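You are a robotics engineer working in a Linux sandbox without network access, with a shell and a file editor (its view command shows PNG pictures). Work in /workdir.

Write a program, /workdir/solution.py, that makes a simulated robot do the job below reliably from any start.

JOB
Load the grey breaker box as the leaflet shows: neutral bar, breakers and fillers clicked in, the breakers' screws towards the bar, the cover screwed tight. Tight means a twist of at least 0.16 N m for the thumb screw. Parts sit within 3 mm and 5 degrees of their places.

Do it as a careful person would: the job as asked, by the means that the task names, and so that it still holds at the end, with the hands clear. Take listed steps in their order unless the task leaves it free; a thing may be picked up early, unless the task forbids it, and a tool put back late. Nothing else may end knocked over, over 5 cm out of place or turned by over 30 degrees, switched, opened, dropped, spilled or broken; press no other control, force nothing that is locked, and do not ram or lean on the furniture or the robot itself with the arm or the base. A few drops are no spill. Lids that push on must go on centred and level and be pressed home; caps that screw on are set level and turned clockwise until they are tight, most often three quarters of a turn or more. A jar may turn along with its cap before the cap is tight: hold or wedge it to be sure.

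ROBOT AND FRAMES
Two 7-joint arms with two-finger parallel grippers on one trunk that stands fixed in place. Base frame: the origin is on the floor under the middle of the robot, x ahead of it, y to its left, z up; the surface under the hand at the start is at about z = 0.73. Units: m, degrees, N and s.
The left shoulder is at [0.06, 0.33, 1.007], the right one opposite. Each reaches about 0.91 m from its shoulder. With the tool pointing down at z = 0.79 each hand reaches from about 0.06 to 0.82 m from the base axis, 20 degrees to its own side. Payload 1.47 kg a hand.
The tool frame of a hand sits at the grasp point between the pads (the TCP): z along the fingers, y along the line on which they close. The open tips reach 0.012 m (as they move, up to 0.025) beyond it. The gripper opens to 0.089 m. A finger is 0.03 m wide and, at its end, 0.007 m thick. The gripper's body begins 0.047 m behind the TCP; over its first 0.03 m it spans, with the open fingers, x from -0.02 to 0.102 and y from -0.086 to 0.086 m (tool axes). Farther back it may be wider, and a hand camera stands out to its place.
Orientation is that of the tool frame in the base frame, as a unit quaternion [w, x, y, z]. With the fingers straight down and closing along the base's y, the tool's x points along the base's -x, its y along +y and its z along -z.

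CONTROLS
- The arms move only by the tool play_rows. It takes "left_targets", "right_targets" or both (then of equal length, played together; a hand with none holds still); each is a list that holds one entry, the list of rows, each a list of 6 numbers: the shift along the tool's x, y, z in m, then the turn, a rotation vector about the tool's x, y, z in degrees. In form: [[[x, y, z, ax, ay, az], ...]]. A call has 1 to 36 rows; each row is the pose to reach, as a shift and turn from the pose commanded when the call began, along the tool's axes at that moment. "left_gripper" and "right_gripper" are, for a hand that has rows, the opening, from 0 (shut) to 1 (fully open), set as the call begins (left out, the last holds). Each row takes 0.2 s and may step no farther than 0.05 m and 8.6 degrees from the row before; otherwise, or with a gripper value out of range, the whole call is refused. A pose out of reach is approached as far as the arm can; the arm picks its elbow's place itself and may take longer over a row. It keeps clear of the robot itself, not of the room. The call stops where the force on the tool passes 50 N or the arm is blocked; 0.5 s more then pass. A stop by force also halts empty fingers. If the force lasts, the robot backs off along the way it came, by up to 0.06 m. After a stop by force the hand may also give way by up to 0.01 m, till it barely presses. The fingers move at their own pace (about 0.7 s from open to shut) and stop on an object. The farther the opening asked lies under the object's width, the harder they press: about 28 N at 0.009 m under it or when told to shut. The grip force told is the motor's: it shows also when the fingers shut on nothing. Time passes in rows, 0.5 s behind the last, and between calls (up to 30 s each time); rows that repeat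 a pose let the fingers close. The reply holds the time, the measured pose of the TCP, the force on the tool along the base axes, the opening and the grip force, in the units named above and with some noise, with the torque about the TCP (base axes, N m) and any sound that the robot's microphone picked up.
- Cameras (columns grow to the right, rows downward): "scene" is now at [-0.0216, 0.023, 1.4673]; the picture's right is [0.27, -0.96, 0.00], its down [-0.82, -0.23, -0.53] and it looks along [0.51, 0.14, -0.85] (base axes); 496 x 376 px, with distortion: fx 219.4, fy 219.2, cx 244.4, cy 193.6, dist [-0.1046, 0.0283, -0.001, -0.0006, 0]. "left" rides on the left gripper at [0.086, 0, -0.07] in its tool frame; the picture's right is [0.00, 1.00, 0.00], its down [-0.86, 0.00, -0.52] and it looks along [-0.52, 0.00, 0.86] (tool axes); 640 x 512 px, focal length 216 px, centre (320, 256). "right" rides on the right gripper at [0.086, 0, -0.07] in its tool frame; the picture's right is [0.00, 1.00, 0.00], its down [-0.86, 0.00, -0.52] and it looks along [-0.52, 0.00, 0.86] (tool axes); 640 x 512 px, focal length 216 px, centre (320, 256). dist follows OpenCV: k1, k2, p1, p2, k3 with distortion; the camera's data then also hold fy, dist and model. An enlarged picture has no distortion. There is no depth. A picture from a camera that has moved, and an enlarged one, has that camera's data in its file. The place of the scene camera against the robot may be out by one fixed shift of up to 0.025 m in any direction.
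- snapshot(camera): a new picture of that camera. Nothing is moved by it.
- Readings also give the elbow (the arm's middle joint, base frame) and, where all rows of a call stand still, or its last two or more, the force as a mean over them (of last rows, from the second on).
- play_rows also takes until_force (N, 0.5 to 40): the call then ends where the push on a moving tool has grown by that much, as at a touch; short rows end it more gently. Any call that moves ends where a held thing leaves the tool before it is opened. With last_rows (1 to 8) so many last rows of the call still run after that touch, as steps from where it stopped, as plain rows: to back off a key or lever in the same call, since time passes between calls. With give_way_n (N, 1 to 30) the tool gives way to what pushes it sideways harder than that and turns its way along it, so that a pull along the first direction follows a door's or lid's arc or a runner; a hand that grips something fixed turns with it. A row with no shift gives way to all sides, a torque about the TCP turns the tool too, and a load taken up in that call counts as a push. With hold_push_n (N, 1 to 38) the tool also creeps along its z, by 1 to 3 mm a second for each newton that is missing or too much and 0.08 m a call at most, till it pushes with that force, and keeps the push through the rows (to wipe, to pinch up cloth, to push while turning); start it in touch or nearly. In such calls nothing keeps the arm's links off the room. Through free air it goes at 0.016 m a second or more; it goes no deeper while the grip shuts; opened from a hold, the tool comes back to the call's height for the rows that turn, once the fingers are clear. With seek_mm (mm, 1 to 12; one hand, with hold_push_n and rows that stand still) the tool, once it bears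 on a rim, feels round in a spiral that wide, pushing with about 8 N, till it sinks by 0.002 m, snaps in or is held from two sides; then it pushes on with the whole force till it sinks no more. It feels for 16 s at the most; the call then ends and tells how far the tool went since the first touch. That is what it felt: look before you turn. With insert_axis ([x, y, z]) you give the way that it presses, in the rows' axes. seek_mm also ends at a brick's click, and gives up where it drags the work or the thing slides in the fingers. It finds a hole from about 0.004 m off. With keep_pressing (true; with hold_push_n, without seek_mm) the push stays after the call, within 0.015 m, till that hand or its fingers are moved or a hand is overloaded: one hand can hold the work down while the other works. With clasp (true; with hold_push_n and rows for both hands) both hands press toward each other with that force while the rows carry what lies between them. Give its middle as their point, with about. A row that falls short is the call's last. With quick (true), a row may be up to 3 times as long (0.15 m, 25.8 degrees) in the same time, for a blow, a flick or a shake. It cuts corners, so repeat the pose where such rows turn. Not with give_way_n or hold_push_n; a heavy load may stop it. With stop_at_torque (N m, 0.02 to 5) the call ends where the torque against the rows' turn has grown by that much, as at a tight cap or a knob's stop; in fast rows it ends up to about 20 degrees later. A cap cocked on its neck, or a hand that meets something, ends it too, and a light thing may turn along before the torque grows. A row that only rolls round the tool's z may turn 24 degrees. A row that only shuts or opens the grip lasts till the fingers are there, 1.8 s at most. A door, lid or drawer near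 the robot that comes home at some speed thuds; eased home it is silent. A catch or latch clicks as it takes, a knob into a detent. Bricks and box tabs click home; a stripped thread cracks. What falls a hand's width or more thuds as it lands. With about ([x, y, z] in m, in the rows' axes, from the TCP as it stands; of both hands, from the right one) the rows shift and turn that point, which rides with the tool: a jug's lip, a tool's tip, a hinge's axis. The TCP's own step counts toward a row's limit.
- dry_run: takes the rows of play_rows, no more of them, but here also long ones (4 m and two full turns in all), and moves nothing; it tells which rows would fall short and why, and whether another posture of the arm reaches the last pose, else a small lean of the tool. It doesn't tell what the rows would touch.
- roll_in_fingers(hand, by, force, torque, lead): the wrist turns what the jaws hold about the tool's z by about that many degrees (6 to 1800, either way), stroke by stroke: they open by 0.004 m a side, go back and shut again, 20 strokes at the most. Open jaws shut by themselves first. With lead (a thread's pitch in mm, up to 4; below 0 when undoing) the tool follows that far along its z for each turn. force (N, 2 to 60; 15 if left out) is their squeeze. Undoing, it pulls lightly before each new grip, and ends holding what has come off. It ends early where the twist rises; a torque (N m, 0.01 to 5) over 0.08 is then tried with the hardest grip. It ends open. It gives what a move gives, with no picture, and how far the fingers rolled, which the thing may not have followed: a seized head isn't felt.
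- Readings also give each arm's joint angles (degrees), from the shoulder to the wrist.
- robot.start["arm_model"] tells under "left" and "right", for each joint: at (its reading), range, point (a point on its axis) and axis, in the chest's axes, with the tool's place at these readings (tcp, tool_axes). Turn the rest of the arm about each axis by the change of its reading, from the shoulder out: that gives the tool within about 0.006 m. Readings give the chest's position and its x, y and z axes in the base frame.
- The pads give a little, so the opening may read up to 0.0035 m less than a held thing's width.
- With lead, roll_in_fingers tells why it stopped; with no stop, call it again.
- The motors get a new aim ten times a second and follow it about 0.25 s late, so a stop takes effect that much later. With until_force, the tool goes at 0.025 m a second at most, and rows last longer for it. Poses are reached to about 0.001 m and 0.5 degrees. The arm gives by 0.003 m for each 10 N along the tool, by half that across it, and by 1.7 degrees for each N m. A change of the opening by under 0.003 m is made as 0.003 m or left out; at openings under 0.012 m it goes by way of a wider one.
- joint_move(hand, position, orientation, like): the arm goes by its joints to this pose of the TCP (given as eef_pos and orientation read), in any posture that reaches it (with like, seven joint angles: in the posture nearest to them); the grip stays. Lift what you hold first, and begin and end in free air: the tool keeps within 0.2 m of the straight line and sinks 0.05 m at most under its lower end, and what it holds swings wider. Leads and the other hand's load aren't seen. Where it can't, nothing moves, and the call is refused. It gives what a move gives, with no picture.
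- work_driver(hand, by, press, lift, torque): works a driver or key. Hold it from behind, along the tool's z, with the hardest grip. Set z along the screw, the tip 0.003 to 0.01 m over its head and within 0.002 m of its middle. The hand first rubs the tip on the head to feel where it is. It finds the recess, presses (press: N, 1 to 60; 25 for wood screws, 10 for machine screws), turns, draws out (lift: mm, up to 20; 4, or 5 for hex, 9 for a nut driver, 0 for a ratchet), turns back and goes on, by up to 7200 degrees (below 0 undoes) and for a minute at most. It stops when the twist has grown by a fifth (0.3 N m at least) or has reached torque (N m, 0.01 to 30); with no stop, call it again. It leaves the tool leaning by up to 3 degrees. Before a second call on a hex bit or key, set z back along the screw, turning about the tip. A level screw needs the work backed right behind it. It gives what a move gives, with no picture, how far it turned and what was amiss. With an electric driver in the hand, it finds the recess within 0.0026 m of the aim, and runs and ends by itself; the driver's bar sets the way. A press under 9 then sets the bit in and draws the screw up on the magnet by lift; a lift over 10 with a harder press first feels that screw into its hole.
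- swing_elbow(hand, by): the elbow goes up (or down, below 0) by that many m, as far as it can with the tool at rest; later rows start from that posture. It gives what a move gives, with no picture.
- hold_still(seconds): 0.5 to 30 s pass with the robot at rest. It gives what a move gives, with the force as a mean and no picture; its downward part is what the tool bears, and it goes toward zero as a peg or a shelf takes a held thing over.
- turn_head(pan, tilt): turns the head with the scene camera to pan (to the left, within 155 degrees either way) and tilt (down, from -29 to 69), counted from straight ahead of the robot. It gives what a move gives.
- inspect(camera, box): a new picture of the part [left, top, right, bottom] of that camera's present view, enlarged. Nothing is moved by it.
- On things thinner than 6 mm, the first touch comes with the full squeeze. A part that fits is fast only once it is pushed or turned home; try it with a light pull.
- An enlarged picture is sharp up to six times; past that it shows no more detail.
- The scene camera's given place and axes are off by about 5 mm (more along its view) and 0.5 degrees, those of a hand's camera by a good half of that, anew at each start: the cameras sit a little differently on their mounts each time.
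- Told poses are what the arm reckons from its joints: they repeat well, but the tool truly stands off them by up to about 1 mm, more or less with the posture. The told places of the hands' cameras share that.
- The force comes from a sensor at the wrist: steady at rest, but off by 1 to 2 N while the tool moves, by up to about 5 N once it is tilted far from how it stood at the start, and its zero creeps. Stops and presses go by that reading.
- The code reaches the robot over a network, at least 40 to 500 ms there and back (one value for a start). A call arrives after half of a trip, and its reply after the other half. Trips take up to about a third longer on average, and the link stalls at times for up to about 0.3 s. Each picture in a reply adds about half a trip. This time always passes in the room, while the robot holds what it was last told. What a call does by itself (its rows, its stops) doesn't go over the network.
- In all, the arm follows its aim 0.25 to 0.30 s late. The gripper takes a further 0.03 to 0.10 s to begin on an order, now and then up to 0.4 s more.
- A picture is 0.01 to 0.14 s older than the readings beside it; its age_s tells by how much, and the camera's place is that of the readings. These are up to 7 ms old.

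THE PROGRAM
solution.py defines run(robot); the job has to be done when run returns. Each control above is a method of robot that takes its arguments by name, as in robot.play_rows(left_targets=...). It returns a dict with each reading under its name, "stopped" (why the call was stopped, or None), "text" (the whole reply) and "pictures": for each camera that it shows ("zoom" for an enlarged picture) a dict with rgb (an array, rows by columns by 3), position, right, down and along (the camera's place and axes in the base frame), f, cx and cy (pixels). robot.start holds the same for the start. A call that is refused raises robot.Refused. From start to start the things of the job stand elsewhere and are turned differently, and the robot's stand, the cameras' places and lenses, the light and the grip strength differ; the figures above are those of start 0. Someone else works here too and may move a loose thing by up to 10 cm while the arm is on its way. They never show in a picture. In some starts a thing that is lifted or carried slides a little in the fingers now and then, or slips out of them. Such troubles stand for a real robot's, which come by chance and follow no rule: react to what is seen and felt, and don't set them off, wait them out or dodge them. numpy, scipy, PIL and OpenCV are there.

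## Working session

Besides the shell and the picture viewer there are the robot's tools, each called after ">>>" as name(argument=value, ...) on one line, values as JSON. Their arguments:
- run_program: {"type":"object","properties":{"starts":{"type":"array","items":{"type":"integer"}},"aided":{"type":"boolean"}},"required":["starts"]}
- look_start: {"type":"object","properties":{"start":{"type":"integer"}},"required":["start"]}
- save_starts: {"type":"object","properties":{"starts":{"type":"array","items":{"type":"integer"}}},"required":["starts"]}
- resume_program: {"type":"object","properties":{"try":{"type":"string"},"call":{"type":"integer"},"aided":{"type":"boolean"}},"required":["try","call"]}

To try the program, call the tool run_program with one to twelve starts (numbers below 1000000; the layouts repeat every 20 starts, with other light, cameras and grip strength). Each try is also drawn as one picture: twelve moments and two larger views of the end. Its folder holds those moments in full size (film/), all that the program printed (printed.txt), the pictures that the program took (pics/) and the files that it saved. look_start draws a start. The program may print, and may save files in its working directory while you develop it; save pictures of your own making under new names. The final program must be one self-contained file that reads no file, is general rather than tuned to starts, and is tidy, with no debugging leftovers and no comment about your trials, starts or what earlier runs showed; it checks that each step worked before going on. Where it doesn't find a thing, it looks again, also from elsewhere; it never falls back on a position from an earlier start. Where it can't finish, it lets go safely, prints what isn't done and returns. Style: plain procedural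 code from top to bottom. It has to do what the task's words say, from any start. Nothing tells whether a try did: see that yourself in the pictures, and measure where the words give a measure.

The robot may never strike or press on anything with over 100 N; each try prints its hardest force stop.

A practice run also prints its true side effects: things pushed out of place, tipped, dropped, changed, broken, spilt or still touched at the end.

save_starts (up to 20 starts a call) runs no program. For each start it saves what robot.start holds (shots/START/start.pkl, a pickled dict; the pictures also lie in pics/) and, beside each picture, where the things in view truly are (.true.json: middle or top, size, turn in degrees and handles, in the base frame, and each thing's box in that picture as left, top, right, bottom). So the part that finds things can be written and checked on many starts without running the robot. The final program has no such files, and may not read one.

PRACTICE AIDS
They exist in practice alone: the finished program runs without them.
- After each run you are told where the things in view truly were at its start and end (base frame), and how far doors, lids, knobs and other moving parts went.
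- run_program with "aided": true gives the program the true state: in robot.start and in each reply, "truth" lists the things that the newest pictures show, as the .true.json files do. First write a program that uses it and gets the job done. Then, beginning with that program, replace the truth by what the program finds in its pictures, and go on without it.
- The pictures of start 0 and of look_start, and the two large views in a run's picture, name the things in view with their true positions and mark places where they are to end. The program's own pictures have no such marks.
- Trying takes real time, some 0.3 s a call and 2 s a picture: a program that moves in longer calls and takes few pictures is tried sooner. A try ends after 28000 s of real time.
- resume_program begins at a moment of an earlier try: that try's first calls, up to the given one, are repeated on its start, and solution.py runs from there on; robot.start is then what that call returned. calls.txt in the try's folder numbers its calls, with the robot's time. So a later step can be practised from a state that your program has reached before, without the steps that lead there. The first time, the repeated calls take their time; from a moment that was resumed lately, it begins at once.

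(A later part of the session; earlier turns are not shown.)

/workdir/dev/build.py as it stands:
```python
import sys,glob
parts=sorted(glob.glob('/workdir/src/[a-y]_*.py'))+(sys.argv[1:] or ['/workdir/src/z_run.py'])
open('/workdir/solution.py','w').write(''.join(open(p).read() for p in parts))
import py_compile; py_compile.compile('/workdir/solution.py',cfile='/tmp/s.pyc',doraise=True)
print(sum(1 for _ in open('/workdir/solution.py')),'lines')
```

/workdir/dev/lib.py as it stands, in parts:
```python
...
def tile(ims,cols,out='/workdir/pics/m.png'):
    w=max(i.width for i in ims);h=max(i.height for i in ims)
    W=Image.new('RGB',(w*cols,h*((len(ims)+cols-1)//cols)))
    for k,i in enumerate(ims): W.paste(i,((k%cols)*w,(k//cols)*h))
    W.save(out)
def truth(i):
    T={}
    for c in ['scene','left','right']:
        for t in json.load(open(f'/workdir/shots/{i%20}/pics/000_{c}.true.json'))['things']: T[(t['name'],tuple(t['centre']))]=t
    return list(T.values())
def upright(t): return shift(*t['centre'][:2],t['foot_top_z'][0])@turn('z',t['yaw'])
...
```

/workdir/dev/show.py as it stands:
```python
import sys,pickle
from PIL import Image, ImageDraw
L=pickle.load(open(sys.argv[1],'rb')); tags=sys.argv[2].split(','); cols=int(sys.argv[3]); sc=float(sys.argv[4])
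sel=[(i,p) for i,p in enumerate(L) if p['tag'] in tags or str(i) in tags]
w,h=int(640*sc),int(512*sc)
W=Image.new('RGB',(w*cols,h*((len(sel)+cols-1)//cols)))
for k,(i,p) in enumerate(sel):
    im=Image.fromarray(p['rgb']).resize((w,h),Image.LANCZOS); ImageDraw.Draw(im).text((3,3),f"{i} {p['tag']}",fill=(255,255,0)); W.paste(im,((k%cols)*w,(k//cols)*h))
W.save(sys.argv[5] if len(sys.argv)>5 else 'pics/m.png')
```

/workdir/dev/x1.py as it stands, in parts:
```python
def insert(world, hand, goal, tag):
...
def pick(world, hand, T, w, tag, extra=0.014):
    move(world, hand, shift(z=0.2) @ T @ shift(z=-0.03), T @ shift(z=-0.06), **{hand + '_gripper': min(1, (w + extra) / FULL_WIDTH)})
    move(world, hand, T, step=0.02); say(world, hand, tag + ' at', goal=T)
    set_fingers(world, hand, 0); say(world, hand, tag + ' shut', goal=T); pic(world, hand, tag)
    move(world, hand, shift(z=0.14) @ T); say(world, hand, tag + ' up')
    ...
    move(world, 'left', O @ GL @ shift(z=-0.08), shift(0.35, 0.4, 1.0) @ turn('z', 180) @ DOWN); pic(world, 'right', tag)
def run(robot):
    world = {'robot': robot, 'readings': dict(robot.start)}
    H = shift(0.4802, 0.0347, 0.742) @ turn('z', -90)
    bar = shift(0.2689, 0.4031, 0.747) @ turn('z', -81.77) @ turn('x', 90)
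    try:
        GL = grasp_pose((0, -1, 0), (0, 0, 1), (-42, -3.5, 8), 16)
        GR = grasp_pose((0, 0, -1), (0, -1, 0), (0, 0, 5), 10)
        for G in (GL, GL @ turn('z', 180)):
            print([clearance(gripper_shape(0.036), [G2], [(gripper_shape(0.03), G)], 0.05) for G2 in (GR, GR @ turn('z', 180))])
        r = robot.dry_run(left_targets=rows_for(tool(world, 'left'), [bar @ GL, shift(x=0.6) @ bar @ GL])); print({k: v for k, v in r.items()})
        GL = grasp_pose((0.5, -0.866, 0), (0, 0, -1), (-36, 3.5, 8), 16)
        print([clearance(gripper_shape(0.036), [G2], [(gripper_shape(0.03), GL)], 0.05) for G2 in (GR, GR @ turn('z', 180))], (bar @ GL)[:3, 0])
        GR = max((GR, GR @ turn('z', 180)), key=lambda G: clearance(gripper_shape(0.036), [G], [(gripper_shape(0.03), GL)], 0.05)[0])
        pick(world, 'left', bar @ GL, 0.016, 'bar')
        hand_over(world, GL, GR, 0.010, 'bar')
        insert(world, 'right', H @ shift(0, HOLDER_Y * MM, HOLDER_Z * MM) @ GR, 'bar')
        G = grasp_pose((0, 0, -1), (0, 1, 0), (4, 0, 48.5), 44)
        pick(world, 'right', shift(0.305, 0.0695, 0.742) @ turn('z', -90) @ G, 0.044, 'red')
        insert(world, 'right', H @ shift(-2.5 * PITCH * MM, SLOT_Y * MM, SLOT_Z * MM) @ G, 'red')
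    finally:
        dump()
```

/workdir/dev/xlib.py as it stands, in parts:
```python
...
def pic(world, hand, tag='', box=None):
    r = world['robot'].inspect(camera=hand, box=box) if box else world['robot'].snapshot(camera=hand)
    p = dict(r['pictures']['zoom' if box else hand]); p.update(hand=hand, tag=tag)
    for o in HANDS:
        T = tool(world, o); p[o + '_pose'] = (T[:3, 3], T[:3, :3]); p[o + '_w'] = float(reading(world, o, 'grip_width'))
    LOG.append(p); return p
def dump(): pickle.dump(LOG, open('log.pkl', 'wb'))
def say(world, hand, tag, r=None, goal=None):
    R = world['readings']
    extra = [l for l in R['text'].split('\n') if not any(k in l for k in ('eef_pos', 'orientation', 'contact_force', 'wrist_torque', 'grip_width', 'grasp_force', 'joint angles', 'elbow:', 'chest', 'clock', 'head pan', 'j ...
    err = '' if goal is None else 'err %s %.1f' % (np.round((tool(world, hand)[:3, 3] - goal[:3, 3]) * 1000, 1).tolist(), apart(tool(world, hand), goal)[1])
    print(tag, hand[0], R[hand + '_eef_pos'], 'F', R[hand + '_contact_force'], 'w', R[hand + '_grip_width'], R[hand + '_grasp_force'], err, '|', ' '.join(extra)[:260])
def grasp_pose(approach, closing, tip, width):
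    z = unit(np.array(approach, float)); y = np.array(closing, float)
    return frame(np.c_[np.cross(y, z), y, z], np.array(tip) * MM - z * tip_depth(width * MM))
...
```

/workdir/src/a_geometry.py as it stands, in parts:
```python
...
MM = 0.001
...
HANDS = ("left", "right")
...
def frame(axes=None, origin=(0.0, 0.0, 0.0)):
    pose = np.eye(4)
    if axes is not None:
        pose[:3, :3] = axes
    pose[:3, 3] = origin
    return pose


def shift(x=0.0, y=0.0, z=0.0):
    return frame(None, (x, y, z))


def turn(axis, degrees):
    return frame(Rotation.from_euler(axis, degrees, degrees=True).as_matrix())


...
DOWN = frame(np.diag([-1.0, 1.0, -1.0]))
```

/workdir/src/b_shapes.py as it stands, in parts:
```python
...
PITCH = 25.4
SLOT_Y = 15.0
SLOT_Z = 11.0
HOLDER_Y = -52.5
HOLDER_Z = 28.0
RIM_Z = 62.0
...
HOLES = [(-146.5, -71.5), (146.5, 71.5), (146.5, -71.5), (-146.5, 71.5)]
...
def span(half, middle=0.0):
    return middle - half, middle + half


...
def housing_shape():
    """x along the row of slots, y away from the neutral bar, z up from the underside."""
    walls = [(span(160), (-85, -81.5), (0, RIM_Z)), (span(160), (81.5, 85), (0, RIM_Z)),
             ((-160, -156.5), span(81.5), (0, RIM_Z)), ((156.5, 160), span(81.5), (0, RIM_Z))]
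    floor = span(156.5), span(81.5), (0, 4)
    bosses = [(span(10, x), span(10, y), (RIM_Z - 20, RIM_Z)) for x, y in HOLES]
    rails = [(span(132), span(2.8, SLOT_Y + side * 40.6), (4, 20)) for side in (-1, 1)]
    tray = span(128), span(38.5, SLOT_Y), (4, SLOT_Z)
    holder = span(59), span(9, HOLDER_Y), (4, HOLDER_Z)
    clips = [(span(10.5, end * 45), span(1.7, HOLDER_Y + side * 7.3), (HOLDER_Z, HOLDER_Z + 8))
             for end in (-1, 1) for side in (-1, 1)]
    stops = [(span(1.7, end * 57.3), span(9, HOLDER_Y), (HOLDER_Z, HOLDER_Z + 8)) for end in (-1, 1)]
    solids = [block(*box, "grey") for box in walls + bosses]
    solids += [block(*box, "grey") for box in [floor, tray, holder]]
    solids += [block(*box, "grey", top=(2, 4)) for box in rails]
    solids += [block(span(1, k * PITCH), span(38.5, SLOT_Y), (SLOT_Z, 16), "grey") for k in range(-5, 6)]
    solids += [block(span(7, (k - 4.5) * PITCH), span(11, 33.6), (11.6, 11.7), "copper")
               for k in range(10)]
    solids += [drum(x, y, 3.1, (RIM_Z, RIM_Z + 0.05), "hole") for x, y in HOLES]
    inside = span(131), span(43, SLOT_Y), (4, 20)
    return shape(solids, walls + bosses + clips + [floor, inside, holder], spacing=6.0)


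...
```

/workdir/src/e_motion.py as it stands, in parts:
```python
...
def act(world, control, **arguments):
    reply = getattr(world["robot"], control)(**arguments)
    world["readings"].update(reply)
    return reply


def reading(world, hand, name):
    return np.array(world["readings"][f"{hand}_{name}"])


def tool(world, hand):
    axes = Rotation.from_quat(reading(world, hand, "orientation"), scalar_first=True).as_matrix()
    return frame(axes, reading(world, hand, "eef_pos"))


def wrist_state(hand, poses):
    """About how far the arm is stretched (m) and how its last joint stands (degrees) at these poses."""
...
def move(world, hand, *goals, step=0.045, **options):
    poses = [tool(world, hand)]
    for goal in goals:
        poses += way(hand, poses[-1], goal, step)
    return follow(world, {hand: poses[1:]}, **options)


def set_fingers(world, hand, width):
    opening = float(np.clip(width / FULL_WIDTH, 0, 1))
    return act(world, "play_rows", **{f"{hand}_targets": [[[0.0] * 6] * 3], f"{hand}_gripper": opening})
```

```bash
cd /workdir && cut -c1-330 runs/009_start15/printed.txt | head -32; python dev/show.py runs/009_start15/log.pkl 0,1,2,3,4,5,6,7,8,9,10,11,12,13,14 4 0.62
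```

```text
[array([0.00816204]), array([0.00641399])]
[array([0.011]), array([0.00641399])]
{'stopped': None, 'text': 'left hand would fall short: row 2 (row 2: the arm is stretched; short by 0.079 m and 0.0 degrees; no clear posture reaches the last pose from here)', 'left hand would fall short': 'row 2 (row 2: the arm is stretched; short by 0.079 m and 0.0 degrees; no clear posture reaches the last pose from here)', 
[array([0.01043656]), array([0.01043656])] [-0.12396817  0.85710028 -0.500011  ]
bar at l [0.2539, 0.4505, 0.772] F [0.3, 0.0, 0.1] w 0.0295 0.0 err [-0.1, 0.5, -0.1] 0.4 | 
bar shut l [0.2539, 0.4504, 0.7721] F [0.1, -0.5, 0.2] w 0.0161 27.4 err [-0.1, 0.4, -0.0] 0.4 | 
bar up l [0.254, 0.4496, 0.9122] F [0.2, -0.2, -0.2] w 0.0161 27.6  | 
bar pre r [0.3948, -0.0313, 0.9678] F [-0.6, 1.1, -1.2] w 0.0304 0.0 err [0.1, -0.7, -0.2] 0.3 | 
bar meet l [0.3657, 0.0741, 0.928] F [0.0, -0.2, -0.4] w 0.0161 27.5 err [0.4, 0.1, -0.5] 0.3 | 
left [92.1, -51.8, -72.5, 157.1, -17.5, 24.5, -144.9] (np.float64(0.25470664153298966), np.float64(-157.47814617919497))
right [59.9, -17.3, -29.9, 143.4, 51.5, 39.3, 21.7] (np.float64(0.30649826733475555), np.float64(-58.81239854811289))
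bar in r [0.3952, 0.0262, 0.9114] F [-0.5, 1.3, -1.3] w 0.0304 0.0 err [0.5, 0.2, -0.1] 0.5 | 
bar shut r [0.3951, 0.0259, 0.9113] F [-1.3, 0.7, -1.5] w 0.0099 27.9 err [0.4, -0.1, -0.2] 0.6 | 
bar shut l [0.3655, 0.0745, 0.928] F [0.4, 0.5, 0.3] w 0.0161 27.8  | 
bar own r [0.3952, 0.026, 0.9113] F [-0.5, 1.3, -1.5] w 0.0099 27.9  | 
bar above r [0.4279, 0.0344, 0.8896] F [0.2, 0.3, 0.0] w 0.0099 27.7 err [0.2, -0.3, -0.3] 0.0 | 
bar touch r [0.4281, 0.0357, 0.8028] F [0.7, 0.8, 0.0] w 0.0099 28.1 err [0.4, 1.0, 2.9] 0.3 | heard: snap stopped in row 9 (right hand): the force on the tool changed by as much as was asked; the commanded pose now lies on the row's line, as far along as the tool got
bar push r [0.4281, 0.0357, 0.8028] F [2.9, 2.3, 0.4] w 0.0099 27.7 err [0.4, 1.0, 2.9] 0.4 | 
bar push r [0.4281, 0.0356, 0.8028] F [2.2, 0.7, 3.5] w 0.0099 27.9 err [0.4, 0.9, 2.9] 0.4 | 
bar push r [0.4281, 0.0356, 0.8028] F [0.6, -0.2, 7.4] w 0.0099 27.9 err [0.4, 0.9, 2.9] 0.4 | 
bar push r [0.4281, 0.0356, 0.8028] F [-1.2, -1.8, 10.4] w 0.0099 28.1 err [0.4, 0.9, 2.9] 0.4 | 
bar push r [0.4281, 0.0356, 0.8028] F [-2.1, -2.9, 13.9] w 0.0099 27.5 err [0.4, 0.9, 2.9] 0.3 | 
bar push r [0.4281, 0.0357, 0.8028] F [-3.1, -4.1, 16.2] w 0.0099 27.9 err [0.4, 1.0, 2.9] 0.3 | 
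bar push r [0.4282, 0.0356, 0.8028] F [-4.6, -5.7, 20.3] w 0.0099 28.5 err [0.5, 0.9, 2.9] 0.1 | 
bar push r [0.4282, 0.0356, 0.8027] F [-5.3, -6.2, 22.3] w 0.0099 28.2 err [0.5, 0.9, 2.8] 0.1 | 
bar push r [0.4283, 0.0356, 0.8027] F [-6.8, -7.9, 26.3] w 0.0099 27.9 err [0.6, 0.9, 2.8] 0.1 | 
bar push r [0.4283, 0.0357, 0.8026] F [-7.6, -8.7, 28.2] w 0.0099 28.2 err [0.6, 1.0, 2.7] 0.2 | 
bar push r [0.4283, 0.0357, 0.8024] F [-8.2, -9.6, 30.1] w 0.0099 28.1 err [0.6, 1.0, 2.5] 0.3 | 
bar push r [0.4284, 0.0363, 0.8006] F [-8.0, -7.9, 30.1] w 0.0099 27.9 err [0.7, 1.6, 0.7] 0.5 | 
bar back r [0.4284, 0.0363, 0.8006] F [-0.5, -1.7, 11.5] w 0.0099 28.0 err [0.7, 1.6, 0.7] 0.5 | 
bar back r [0.4283, 0.0363, 0.8006] F [1.5, 0.7, 5.3] w 0.0099 28.6 err [0.6, 1.6, 0.7] 0.4 | 
red at r [0.3047, 0.0658, 0.8133] F [-0.1, 0.4, -0.4] w 0.058 0.0 err [-0.3, 0.3, -0.6] 0.1 | 
```

View /workdir/pics/m.png

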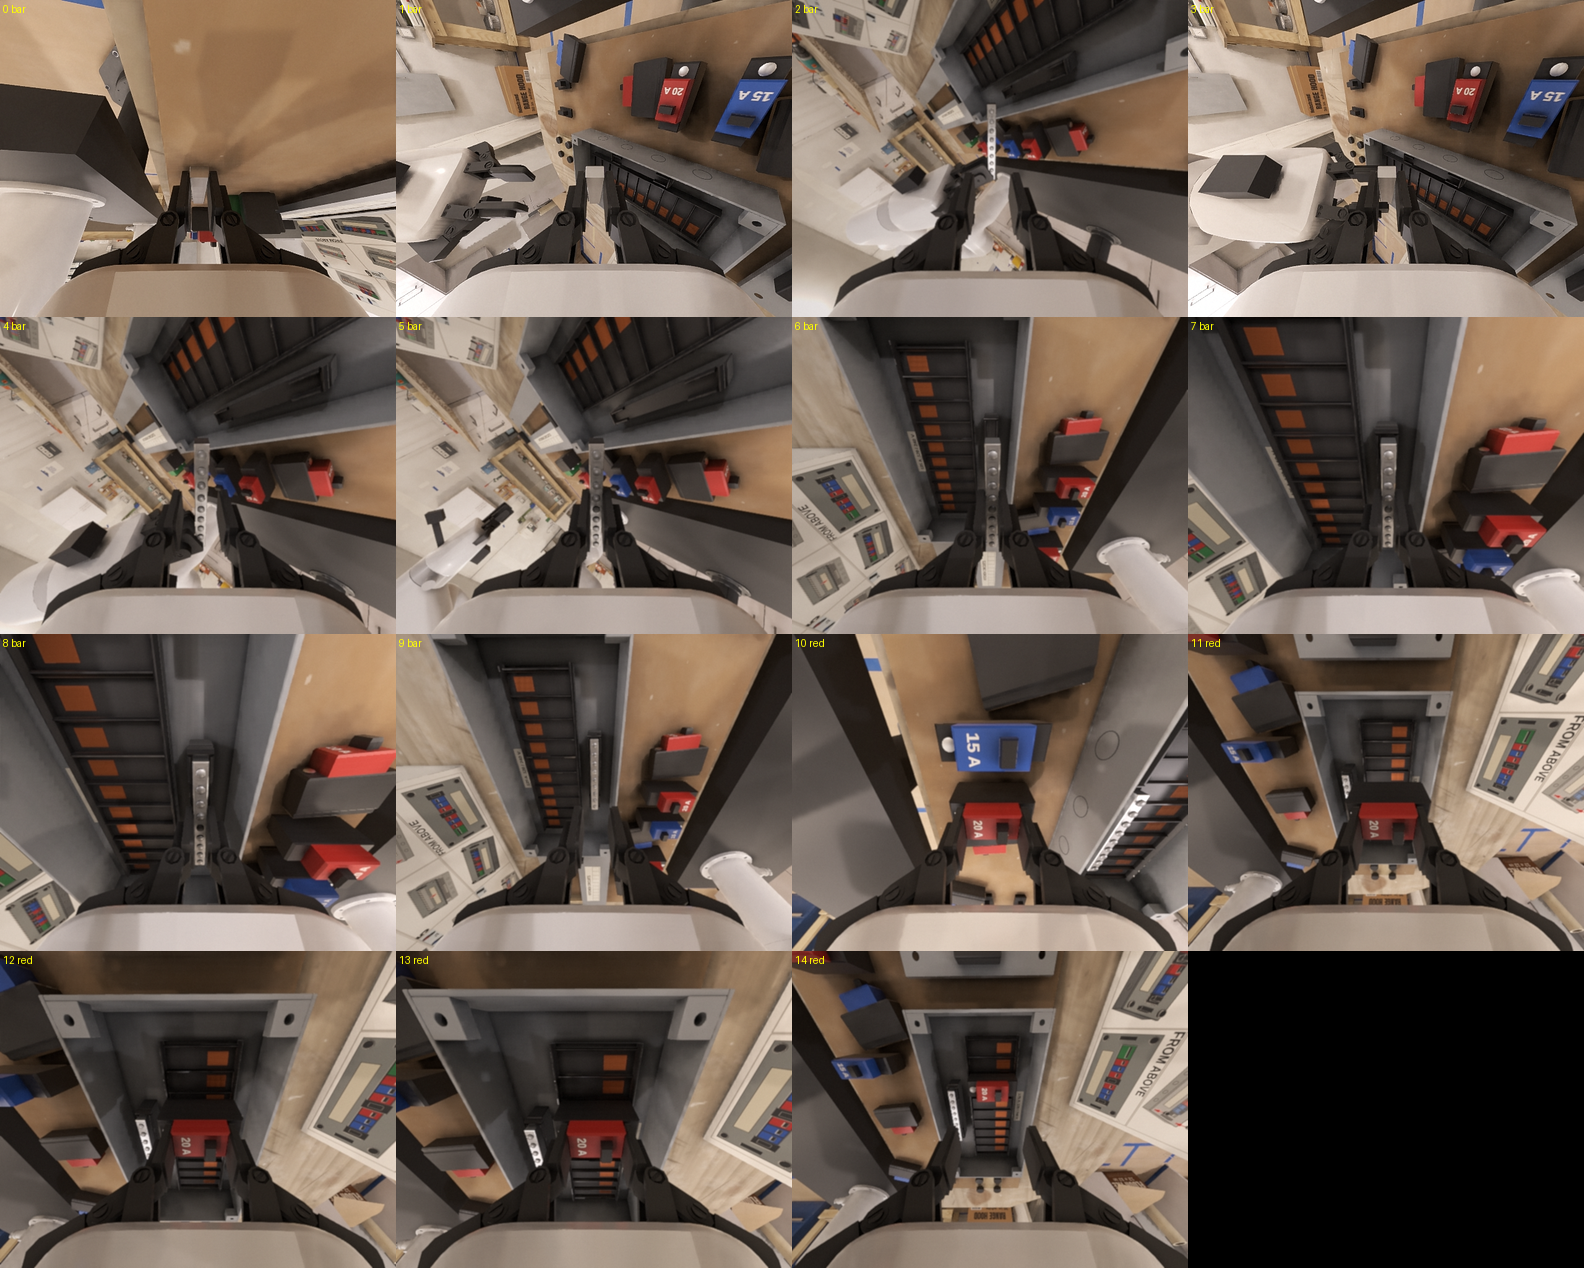

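```bash
cd /workdir && sed -i 's/HOLDER_Y = -52.5/HOLDER_Y = -52.2/; s/HOLDER_Z = 28.0/HOLDER_Z = 30.0/; s/SLOT_Z = 11.0/SLOT_Z = 12.5/; s/SLOT_Y = 15.0/SLOT_Y = 15.2/' src/b_shapes.py && python - <<'E'
s=open('/workdir/dev/x1.py').read()
head=s[:s.index('def run(robot)')]
open('/workdir/dev/x0.py','w').write(head)
s=open('/workdir/src/b_shapes.py').read()
s=s.replace('tray = span(128), span(38.5, SLOT_Y), (4, SLOT_Z)','tray = span(128), span(38.5, SLOT_Y), (4, 11.6)').replace('(SLOT_Z, 16), "grey")','(11.6, 17), "grey")').replace('(HOLDER_Z, HOLDER_Z + 8)','(HOLDER_Z, 36)')
open('/workdir/src/b_shapes.py','w').write(s)
E
cat > dev/x2.py <<'E'
def aimed(P, R, dist):
    return frame(R[:3, :3], np.array(P) - R[:3, :3] @ (np.array([0.086, 0, -0.07]) + dist * np.array([-0.35, 0, 0.937])))
def run(robot):
    world = {'robot': robot, 'readings': dict(robot.start)}
    H = shift(0.4802, 0.0347, 0.742) @ turn('z', -90)
    C = shift(0.4801, 0.3948, 0.756) @ turn('z', -90)
    try:
        move(world, 'right', shift(0.40, -0.12, 0.93) @ turn('z', 90) @ turn('y', 20) @ DOWN)
        G = grasp_pose((0, 0, -1), (1, 0, 0), (149, 0, 10.5), 10)
        if abs(wrist_state('left', C @ G)[1]) > 100: G = G @ turn('z', 180)
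        T = C @ G
        move(world, 'left', T @ shift(z=-0.12), T @ shift(z=-0.04), left_gripper=0.35); move(world, 'left', T, step=0.02)
        set_fingers(world, 'left', 0); say(world, 'left', 'shut', goal=T); pic(world, 'left', 'c'); pic(world, 'right', 'c')
        for z in (0.01, 0.03, 0.08):
            move(world, 'left', shift(z=z) @ T, step=0.01); act(world, 'hold_still', seconds=1.0); say(world, 'left', 'up', goal=shift(z=z) @ T); print(reading(world, 'left', 'wrist_torque'))
        pic(world, 'left', 'c'); pic(world, 'right', 'c')
        move(world, 'right', shift(0.40, -0.42, 0.98) @ turn('z', 90) @ turn('y', 20) @ DOWN)
        goal = H @ shift(z=0.056) @ G
        move(world, 'left', shift(z=0.05) @ goal); say(world, 'left', 'over'); print(reading(world, 'left', 'wrist_torque'))
        pic(world, 'left', 'c'); pic(world, 'right', 'c')
        move(world, 'left', shift(z=0.02) @ goal)
        move(world, 'left', shift(z=-0.01) @ goal, step=0.002, until_force=5); say(world, 'left', 'down', goal=goal); print(reading(world, 'left', 'wrist_torque'))
        pic(world, 'left', 'c'); pic(world, 'right', 'c')
        set_fingers(world, 'left', 0.03)
        move(world, 'left', shift(z=0.12) @ goal, shift(0.35, 0.4, 1.0) @ turn('z', 180) @ DOWN)
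        for k, (sx, sy) in enumerate([(0.4593, -0.1944), (0.5113, -0.1944)]):
            G = grasp_pose((0, 0, -1), (0, 1, 0), (0, 0, 14.5), 23)
            pick(world, 'right', shift(sx, sy, 0.749) @ turn('z', 180) @ G, 0.023, 'screw')
            hole = H @ shift(0.1465, (-0.0715, 0.0715)[k], 0.065) @ turn('z', 270)
            move(world, 'right', shift(z=0.05) @ hole @ G, shift(z=0.006) @ hole @ G); pic(world, 'right', 's')
            move(world, 'right', shift(z=-0.015) @ hole @ G, step=0.002, until_force=3); say(world, 'right', 'touch', goal=hole @ G)
            for j in range(5):
                r = act(world, 'roll_in_fingers', hand='right', by=360, lead=1.0, torque=0.22); say(world, 'right', 'roll', goal=hole @ G)
                if j == 0 and k == 0: print({a: b for a, b in r.items() if 'left' not in a and a != 'text'})
                if 'twist' in r['text'] or 'tight' in r['text']: break
            pic(world, 'right', 's')
            move(world, 'right', shift(z=0.08) @ tool(world, 'right'))
        G = grasp_pose((0, 0, -1), (0, 1, 0), (0, 0, 18.5), 26)
        F = shift(0.3683, -0.2173, 0.742)
        pick(world, 'right', F @ turn('z', 180) @ G, 0.026, 'filler')
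        insert(world, 'right', H @ shift(4.5 * PITCH * MM, 0.015, 0.0565) @ G, 'filler')
    finally:
        dump()
E
python dev/build.py dev/xlib.py dev/x0.py dev/x2.py
```

```text
635 lines
```

>>> run_program(starts=[15])

```text
start 15: the program ran to its end; ended at 142 s after 84 calls; force stops 0; side effects: none; picture: runs/010_start15/film.png
truly, at the start (base frame, m): breaker housing middle [0.48, 0.035, 0.773], turned -90.0 degrees; breaker cover middle [0.48, 0.395, 0.77], turned -90.0 degrees; neutral bar middle [0.261, 0.402, 0.747], turned -82.0 degrees; double breaker middle [0.337, 0.349, 0.767], turned 8.0 degrees; twenty amp breaker middle [0.305, 0.07, 0.778], turned -90.0 degrees; fifteen amp breaker middle [0.327, 0.193, 0.754], turned -73.0 degrees; twenty amp breaker middle [0.3, 0.008, 0.754], turned 92.0 degrees; twenty amp breaker middle [0.305, 0.25, 0.778], turned -90.0 degrees; fifteen amp breaker middle [0.244, -0.178, 0.754], turned 75.0 degrees; fifteen amp breaker middle [0.305, 0.13, 0.778], turned -90.0 degrees; filler plate middle [0.368, -0.217, 0.755], turned 0.0 degrees; filler plate middle [0.297, -0.214, 0.755], turned 6.0 degrees; thumb screw middle [0.459, -0.194, 0.761], turned -90.0 degrees; thumb screw middle [0.511, -0.194, 0.761], turned -90.0 degrees; thumb screw middle [0.459, -0.246, 0.761], turned -90.0 degrees; thumb screw middle [0.511, -0.246, 0.761], turned -90.0 degrees
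truly, at the end (base frame, m): breaker housing middle [0.469, -0.282, 0.773], turned -96.0 degrees; breaker cover middle [0.501, 0.038, 0.794], turned -96.0 degrees; neutral bar middle [0.291, 0.106, 0.747], turned -88.0 degrees; double breaker middle [0.361, 0.045, 0.767], turned 4.0 degrees; twenty amp breaker middle [0.298, -0.229, 0.778], turned -96.0 degrees; fifteen amp breaker middle [0.334, -0.109, 0.754], turned -81.0 degrees; twenty amp breaker middle [0.287, -0.29, 0.754], turned 88.0 degrees; twenty amp breaker middle [0.318, -0.05, 0.778], turned -96.0 degrees; fifteen amp breaker middle [0.211, -0.468, 0.754], turned 71.0 degrees; fifteen amp breaker middle [0.305, -0.169, 0.778], turned -96.0 degrees; filler plate middle [0.33, -0.521, 0.755], turned -7.0 degrees; filler plate middle [0.259, -0.51, 0.755], turned 0.0 degrees; thumb screw middle [0.423, -0.508, 0.761], turned -96.0 degrees; thumb screw middle [0.474, -0.513, 0.761], turned -96.0 degrees; thumb screw middle [0.417, -0.559, 0.761], turned -96.0 degrees; thumb screw middle [0.469, -0.565, 0.761], turned -96.0 degrees
1113, 0.8345] F [0.1, 0.2, 0.6] w 0.0 22.8 err [-0.1, 0.5, -11.9] 0.2 | fingers rolled: 0.0 strokes: 0 stopped: the jaws are shut, and hold nothing
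roll r [0.5516, -0.1113, 0.8345] F [0.2, 0.3, 0.6] w 0.0 22.6 err [-0.1, 0.5, -11.9] 0.2 | fingers rolled: 0.0 strokes: 0 stopped: the jaws are shut, and hold nothing
roll r [0.5516, -0.1113, 0.8345] F [0.2, 0.5, 0.6] w 0.0 23.3 err [-0.1, 0.5, -11.9] 0.2 | fingers rolled: 0.0 strokes: 0 stopped: the jaws are shut, and hold nothing
filler at r [0.3688, -0.2171, 0.7854] F [0.3, 0.3, 0.0] w 0.04 0.1 err [0.5, 0.2, 0.0] 0.2 | 
filler shut r [0.3687, -0.2173, 0.7852] F [0.0, 0.2, 0.2] w 0.0 22.7 err [0.4, 0.0, -0.2] 0.1 | 
filler up r [0.3678, -0.2173, 0.925] F [0.5, -0.3, 0.0] w 0.0 23.1  | 
filler above r [0.4961, -0.0801, 0.9317] F [0.1, -0.4, -0.3] w 0.0 22.5 err [0.9, -0.5, -0.2] 0.2 | 
filler touch r [0.4958, -0.0797, 0.8332] F [-0.5, -0.5, 0.4] w 0.0 23.2 err [0.6, -0.1, -8.7] 0.2 | stopped in row 15 (right hand): the force on the tool changed by as much as was asked; the commanded pose now lies on the row's line, as far along as the tool got
filler push r [0.496, -0.0797, 0.8331] F [-0.5, -0.9, 2.6] w 0.0 22.2 err [0.8, -0.1, -8.8] 0.2 | 
filler push r [0.496, -0.0797, 0.8331] F [-2.2, -1.8, 7.4] w 0.0 22.7 err [0.8, -0.1, -8.8] 0.3 | 
filler push r [0.496, -0.0796, 0.833] F [-3.0, -2.4, 9.3] w 0.0 22.2 err [0.8, 0.0, -8.9] 0.3 | 
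filler push r [0.496, -0.0796, 0.8329] F [-4.2, -3.5, 13.6] w 0.0 22.1 err [0.8, 0.0, -9.0] 0.4 | 
filler push r [0.496, -0.0795, 0.8329] F [-4.8, -4.2, 15.9] w 0.0 21.7 err [0.8, 0.1, -9.0] 0.4 | 
filler push r [0.4961, -0.0794, 0.8328] F [-4.5, -4.4, 19.2] w 0.0 21.9 err [0.9, 0.2, -9.1] 0.4 | 
filler push r [0.4961, -0.0794, 0.8328] F [-4.9, -5.2, 21.4] w 0.0 21.5 err [0.9, 0.2, -9.1] 0.5 | 
filler push r [0.4961, -0.0793, 0.8327] F [-6.6, -6.1, 25.6] w 0.0 22.1 err [0.9, 0.3, -9.2] 0.6 | 
filler push r [0.4962, -0.0792, 0.8327] F [-7.4, -7.0, 27.9] w 0.0 21.9 err [1.0, 0.4, -9.2] 0.7 | 
filler push r [0.4963, -0.0791, 0.8327] F [-8.9, -8.0, 32.3] w 0.0 22.0 err [1.1, 0.5, -9.2] 0.8 | 
filler push r [0.4963, -0.079, 0.8327] F [-9.4, -8.8, 34.6] w 0.0 22.2 err [1.1, 0.6, -9.2] 0.9 | 
filler push r [0.4964, -0.0789, 0.8326] F [-10.3, -9.2, 36.8] w 0.0 22.7 err [1.2, 0.7, -9.3] 1.0 | 
filler back r [0.4966, -0.0791, 0.8329] F [-4.6, -5.0, 19.9] w 0.0 22.6 err [1.4, 0.5, -9.0] 0.4 | 
filler back r [0.4966, -0.0791, 0.833] F [-2.4, -3.2, 13.1] w 0.0 22.3 err [1.4, 0.5, -8.9] 0.3 |
```

```bash
cd /workdir && cut -c1-330 runs/010_start15/printed.txt | head -16; python dev/show.py runs/010_start15/log.pkl 0,1,2,3,4,5,6,7 4 0.62
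```

```text
shut l [0.4803, 0.2457, 0.7918] F [0.5, -0.3, 0.2] w 0.0121 27.3 err [0.2, -0.1, 0.4] 0.1 | 
up l [0.4799, 0.246, 0.8002] F [-0.5, 0.0, -3.1] w 0.0121 28.4 err [-0.2, 0.2, -1.2] 0.6 | 
[-0.22 -0.17  0.06]
up l [0.4797, 0.2456, 0.8227] F [-0.4, -0.4, -3.7] w 0.0136 27.4 err [-0.4, -0.2, 1.3] 0.7 | 
[-0.35 -0.1   0.1 ]
up l [0.4803, 0.2462, 0.871] F [0.1, 0.4, -4.3] w 0.0161 28.3 err [0.2, 0.4, -0.4] 0.2 | 
[-0.33 -0.1   0.05]
over l [0.4837, -0.1009, 0.8754] F [1.5, 18.4, -10.1] w 0.0183 28.6  | 
[-0.17 -0.17 -0.94]
down l [0.4859, -0.1086, 0.8432] F [2.1, 3.0, -3.8] w 0.0164 27.9 err [5.7, 5.7, 9.8] 1.4 | stopped in row 7 (left hand): the force on the tool changed by as much as was asked; the commanded pose now lies on the row's line, as far along as the tool got
[-0.24 -0.07 -0.74]
screw at r [0.459, -0.195, 0.7872] F [0.4, 0.6, -0.2] w 0.0372 0.0 err [-0.3, -0.6, -1.2] 0.3 | 
screw shut r [0.4595, -0.1945, 0.7881] F [-0.2, 0.2, 0.1] w 0.0 21.1 err [0.2, -0.1, -0.3] 0.3 | 
screw up r [0.4591, -0.1958, 0.9278] F [0.0, 0.2, -0.2] w 0.0 20.9  | 
touch r [0.4085, -0.1112, 0.8369] F [0.5, 0.2, 0.4] w 0.0 20.9 err [-0.2, 0.6, -9.5] 0.4 | stopped in row 10 (right hand): the force on the tool changed by as much as was asked; the commanded pose now lies on the row's line, as far along as the tool got
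roll r [0.4085, -0.1112, 0.8369] F [0.1, 0.4, 0.2] w 0.0 20.6 err [-0.2, 0.6, -9.5] 0.4 | fingers rolled: 0.0 strokes: 0 stopped: the jaws are shut, and hold nothing
```

View /workdir/pics/m.png

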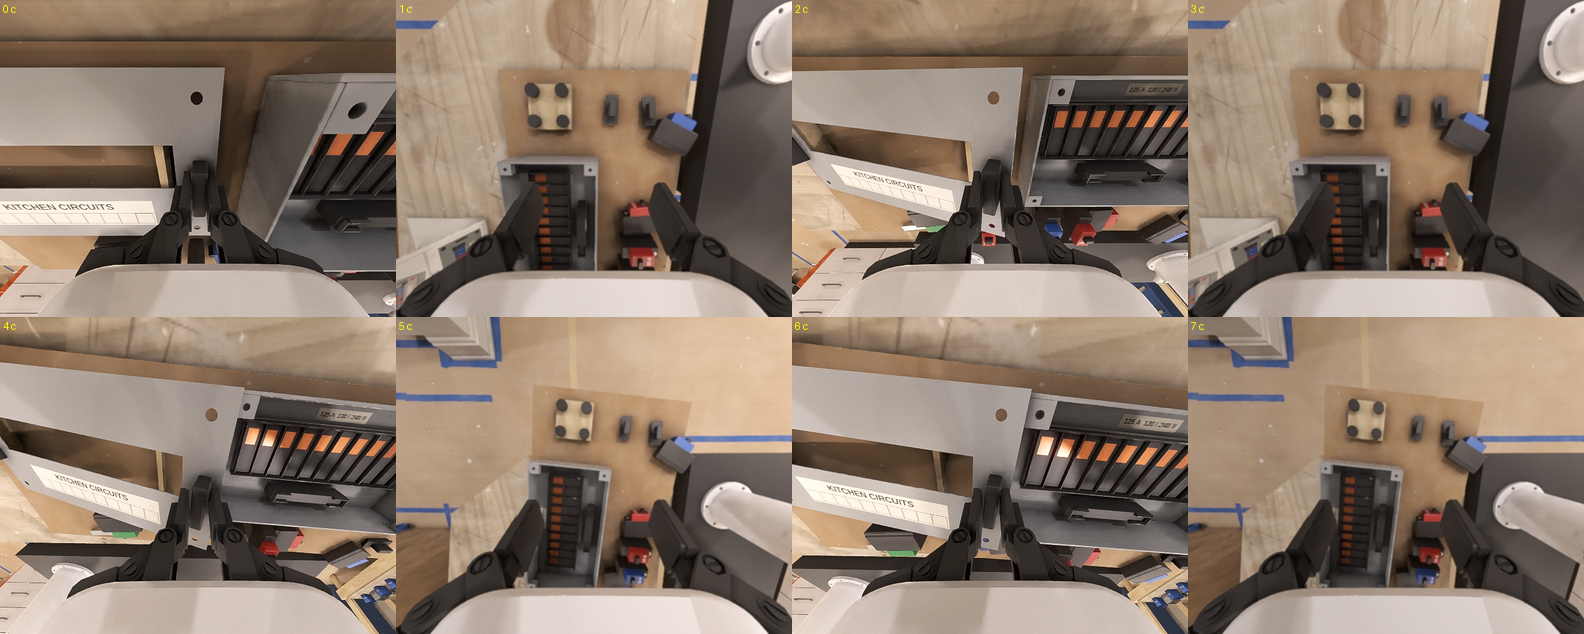

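```bash
cd /workdir
python - <<'E'
exec(open('/workdir/dev/lib.py').read())
for i in range(20):
    T=truth(i); H=[t for t in T if t['name']=='breaker housing'][0]; C=[t for t in T if t['name']=='breaker cover'][0]
    c=upright(C); G=c@shift(.149,0,.036); r=[]
    for tilt in (0,15,30):
        r.append(wrist_state('right',shift(*G[:3,3])@turn('x',tilt)@DOWN)[0])
    G=c@shift(-.149,0,.036)
    h=upright(H); far=max(min(wrist_state(hd,h@shift(x*MM,y*MM,.1)@DOWN)[0] for hd in HANDS) for x,y in HOLES)
    sl=[wrist_state(hd,h@shift(x*MM,.015,.085)@DOWN)[0] for hd in HANDS for x in (-102,89)]
    print(i,H['centre'][:2],H['yaw'],C['centre'][:2],C['yaw'],'right@handle',np.round(r,3),'left %.3f'%wrist_state('left',shift(*G[:3,3])@DOWN)[0],'screw %.3f'%far,np.round(sl,2))
ims=[]
for i in (5,12,19,6):
    S=pickle.load(open(f'shots/{i}/start.pkl','rb')); ims.append(Image.fromarray(S['pictures']['scene']['rgb']).resize((794,602),Image.BICUBIC))
tile(ims,2)
E
```

```text
0 [0.5, -0.026] 82.0 [0.506, 0.346] -91.0 right@handle [0.614 0.567 0.529] left 0.403 screw 0.506 [0.54 0.44 0.39 0.52]
1 [0.556, 0.047] -93.0 [0.574, 0.406] -93.0 right@handle [0.7   0.653 0.616] left 0.493 screw 0.534 [0.48 0.56 0.63 0.51]
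2 [0.557, 0.02] -90.0 [0.554, 0.38] -90.0 right@handle [0.672 0.626 0.589] left 0.458 screw 0.534 [0.48 0.58 0.61 0.5 ]
3 [0.488, 0.04] -91.0 [0.491, 0.4] -91.0 right@handle [0.647 0.597 0.557] left 0.411 screw 0.476 [0.41 0.51 0.58 0.45]
4 [0.492, -0.005] -92.0 [0.503, 0.355] -92.0 right@handle [0.617 0.569 0.531] left 0.406 screw 0.474 [0.44 0.54 0.55 0.43]
5 [0.762, -0.001] 89.0 [0.68, 0.395] -90.0 right@handle [0.771 0.729 0.695] left 0.581 screw 0.727 [0.74 0.66 0.65 0.73]
6 [0.592, -0.044] -85.0 [0.548, 0.351] -90.0 right@handle [0.647 0.602 0.565] left 0.442 screw 0.563 [0.53 0.65 0.59 0.52]
7 [0.552, 0.03] -93.0 [0.57, 0.389] -93.0 right@handle [0.685 0.638 0.601] left 0.483 screw 0.525 [0.48 0.56 0.62 0.5 ]
8 [0.63, -0.015] -90.0 [0.63, 0.345] -90.0 right@handle [0.7   0.659 0.625] left 0.518 screw 0.601 [0.56 0.66 0.65 0.56]
9 [0.541, 0.091] -91.0 [0.547, 0.45] -91.0 right@handle [0.72  0.671 0.631] left 0.484 screw 0.544 [0.45 0.52 0.65 0.52]
10 [0.557, 0.017] -89.0 [0.55, 0.377] -89.0 right@handle [0.669 0.623 0.586] left 0.450 screw 0.536 [0.48 0.58 0.61 0.5 ]
11 [0.53, -0.015] -90.0 [0.53, 0.345] -90.0 right@handle [0.63  0.584 0.548] left 0.423 screw 0.507 [0.47 0.58 0.57 0.46]
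12 [0.711, -0.019] 92.0 [0.642, 0.348] -89.0 right@handle [0.713 0.672 0.639] left 0.528 screw 0.676 [0.71 0.61 0.6  0.68]
13 [0.53, -0.065] -90.0 [0.53, 0.295] -90.0 right@handle [0.594 0.55  0.516] left 0.409 screw 0.526 [0.5  0.61 0.54 0.45]
14 [0.523, 0.045] -91.0 [0.53, 0.445] -90.0 right@handle [0.708 0.658 0.618] left 0.464 screw 0.509 [0.44 0.53 0.6  0.48]
15 [0.48, 0.035] -90.0 [0.48, 0.395] -90.0 right@handle [0.638 0.588 0.547] left 0.397 screw 0.469 [0.41 0.51 0.57 0.44]
16 [0.597, -0.067] -90.0 [0.596, 0.293] -90.0 right@handle [0.64  0.6   0.568] left 0.473 screw 0.588 [0.55 0.66 0.59 0.51]
17 [0.489, -0.056] -89.0 [0.485, 0.304] -89.0 right@handle [0.571 0.525 0.489] left 0.365 screw 0.483 [0.45 0.58 0.51 0.41]
18 [0.593, -0.055] -90.0 [0.595, 0.305] -90.0 right@handle [0.648 0.607 0.574] left 0.474 screw 0.580 [0.54 0.65 0.59 0.51]
19 [0.598, -0.094] 86.0 [0.53, 0.295] -90.0 right@handle [0.594 0.55  0.516] left 0.409 screw 0.611 [0.66 0.55 0.46 0.55]
```

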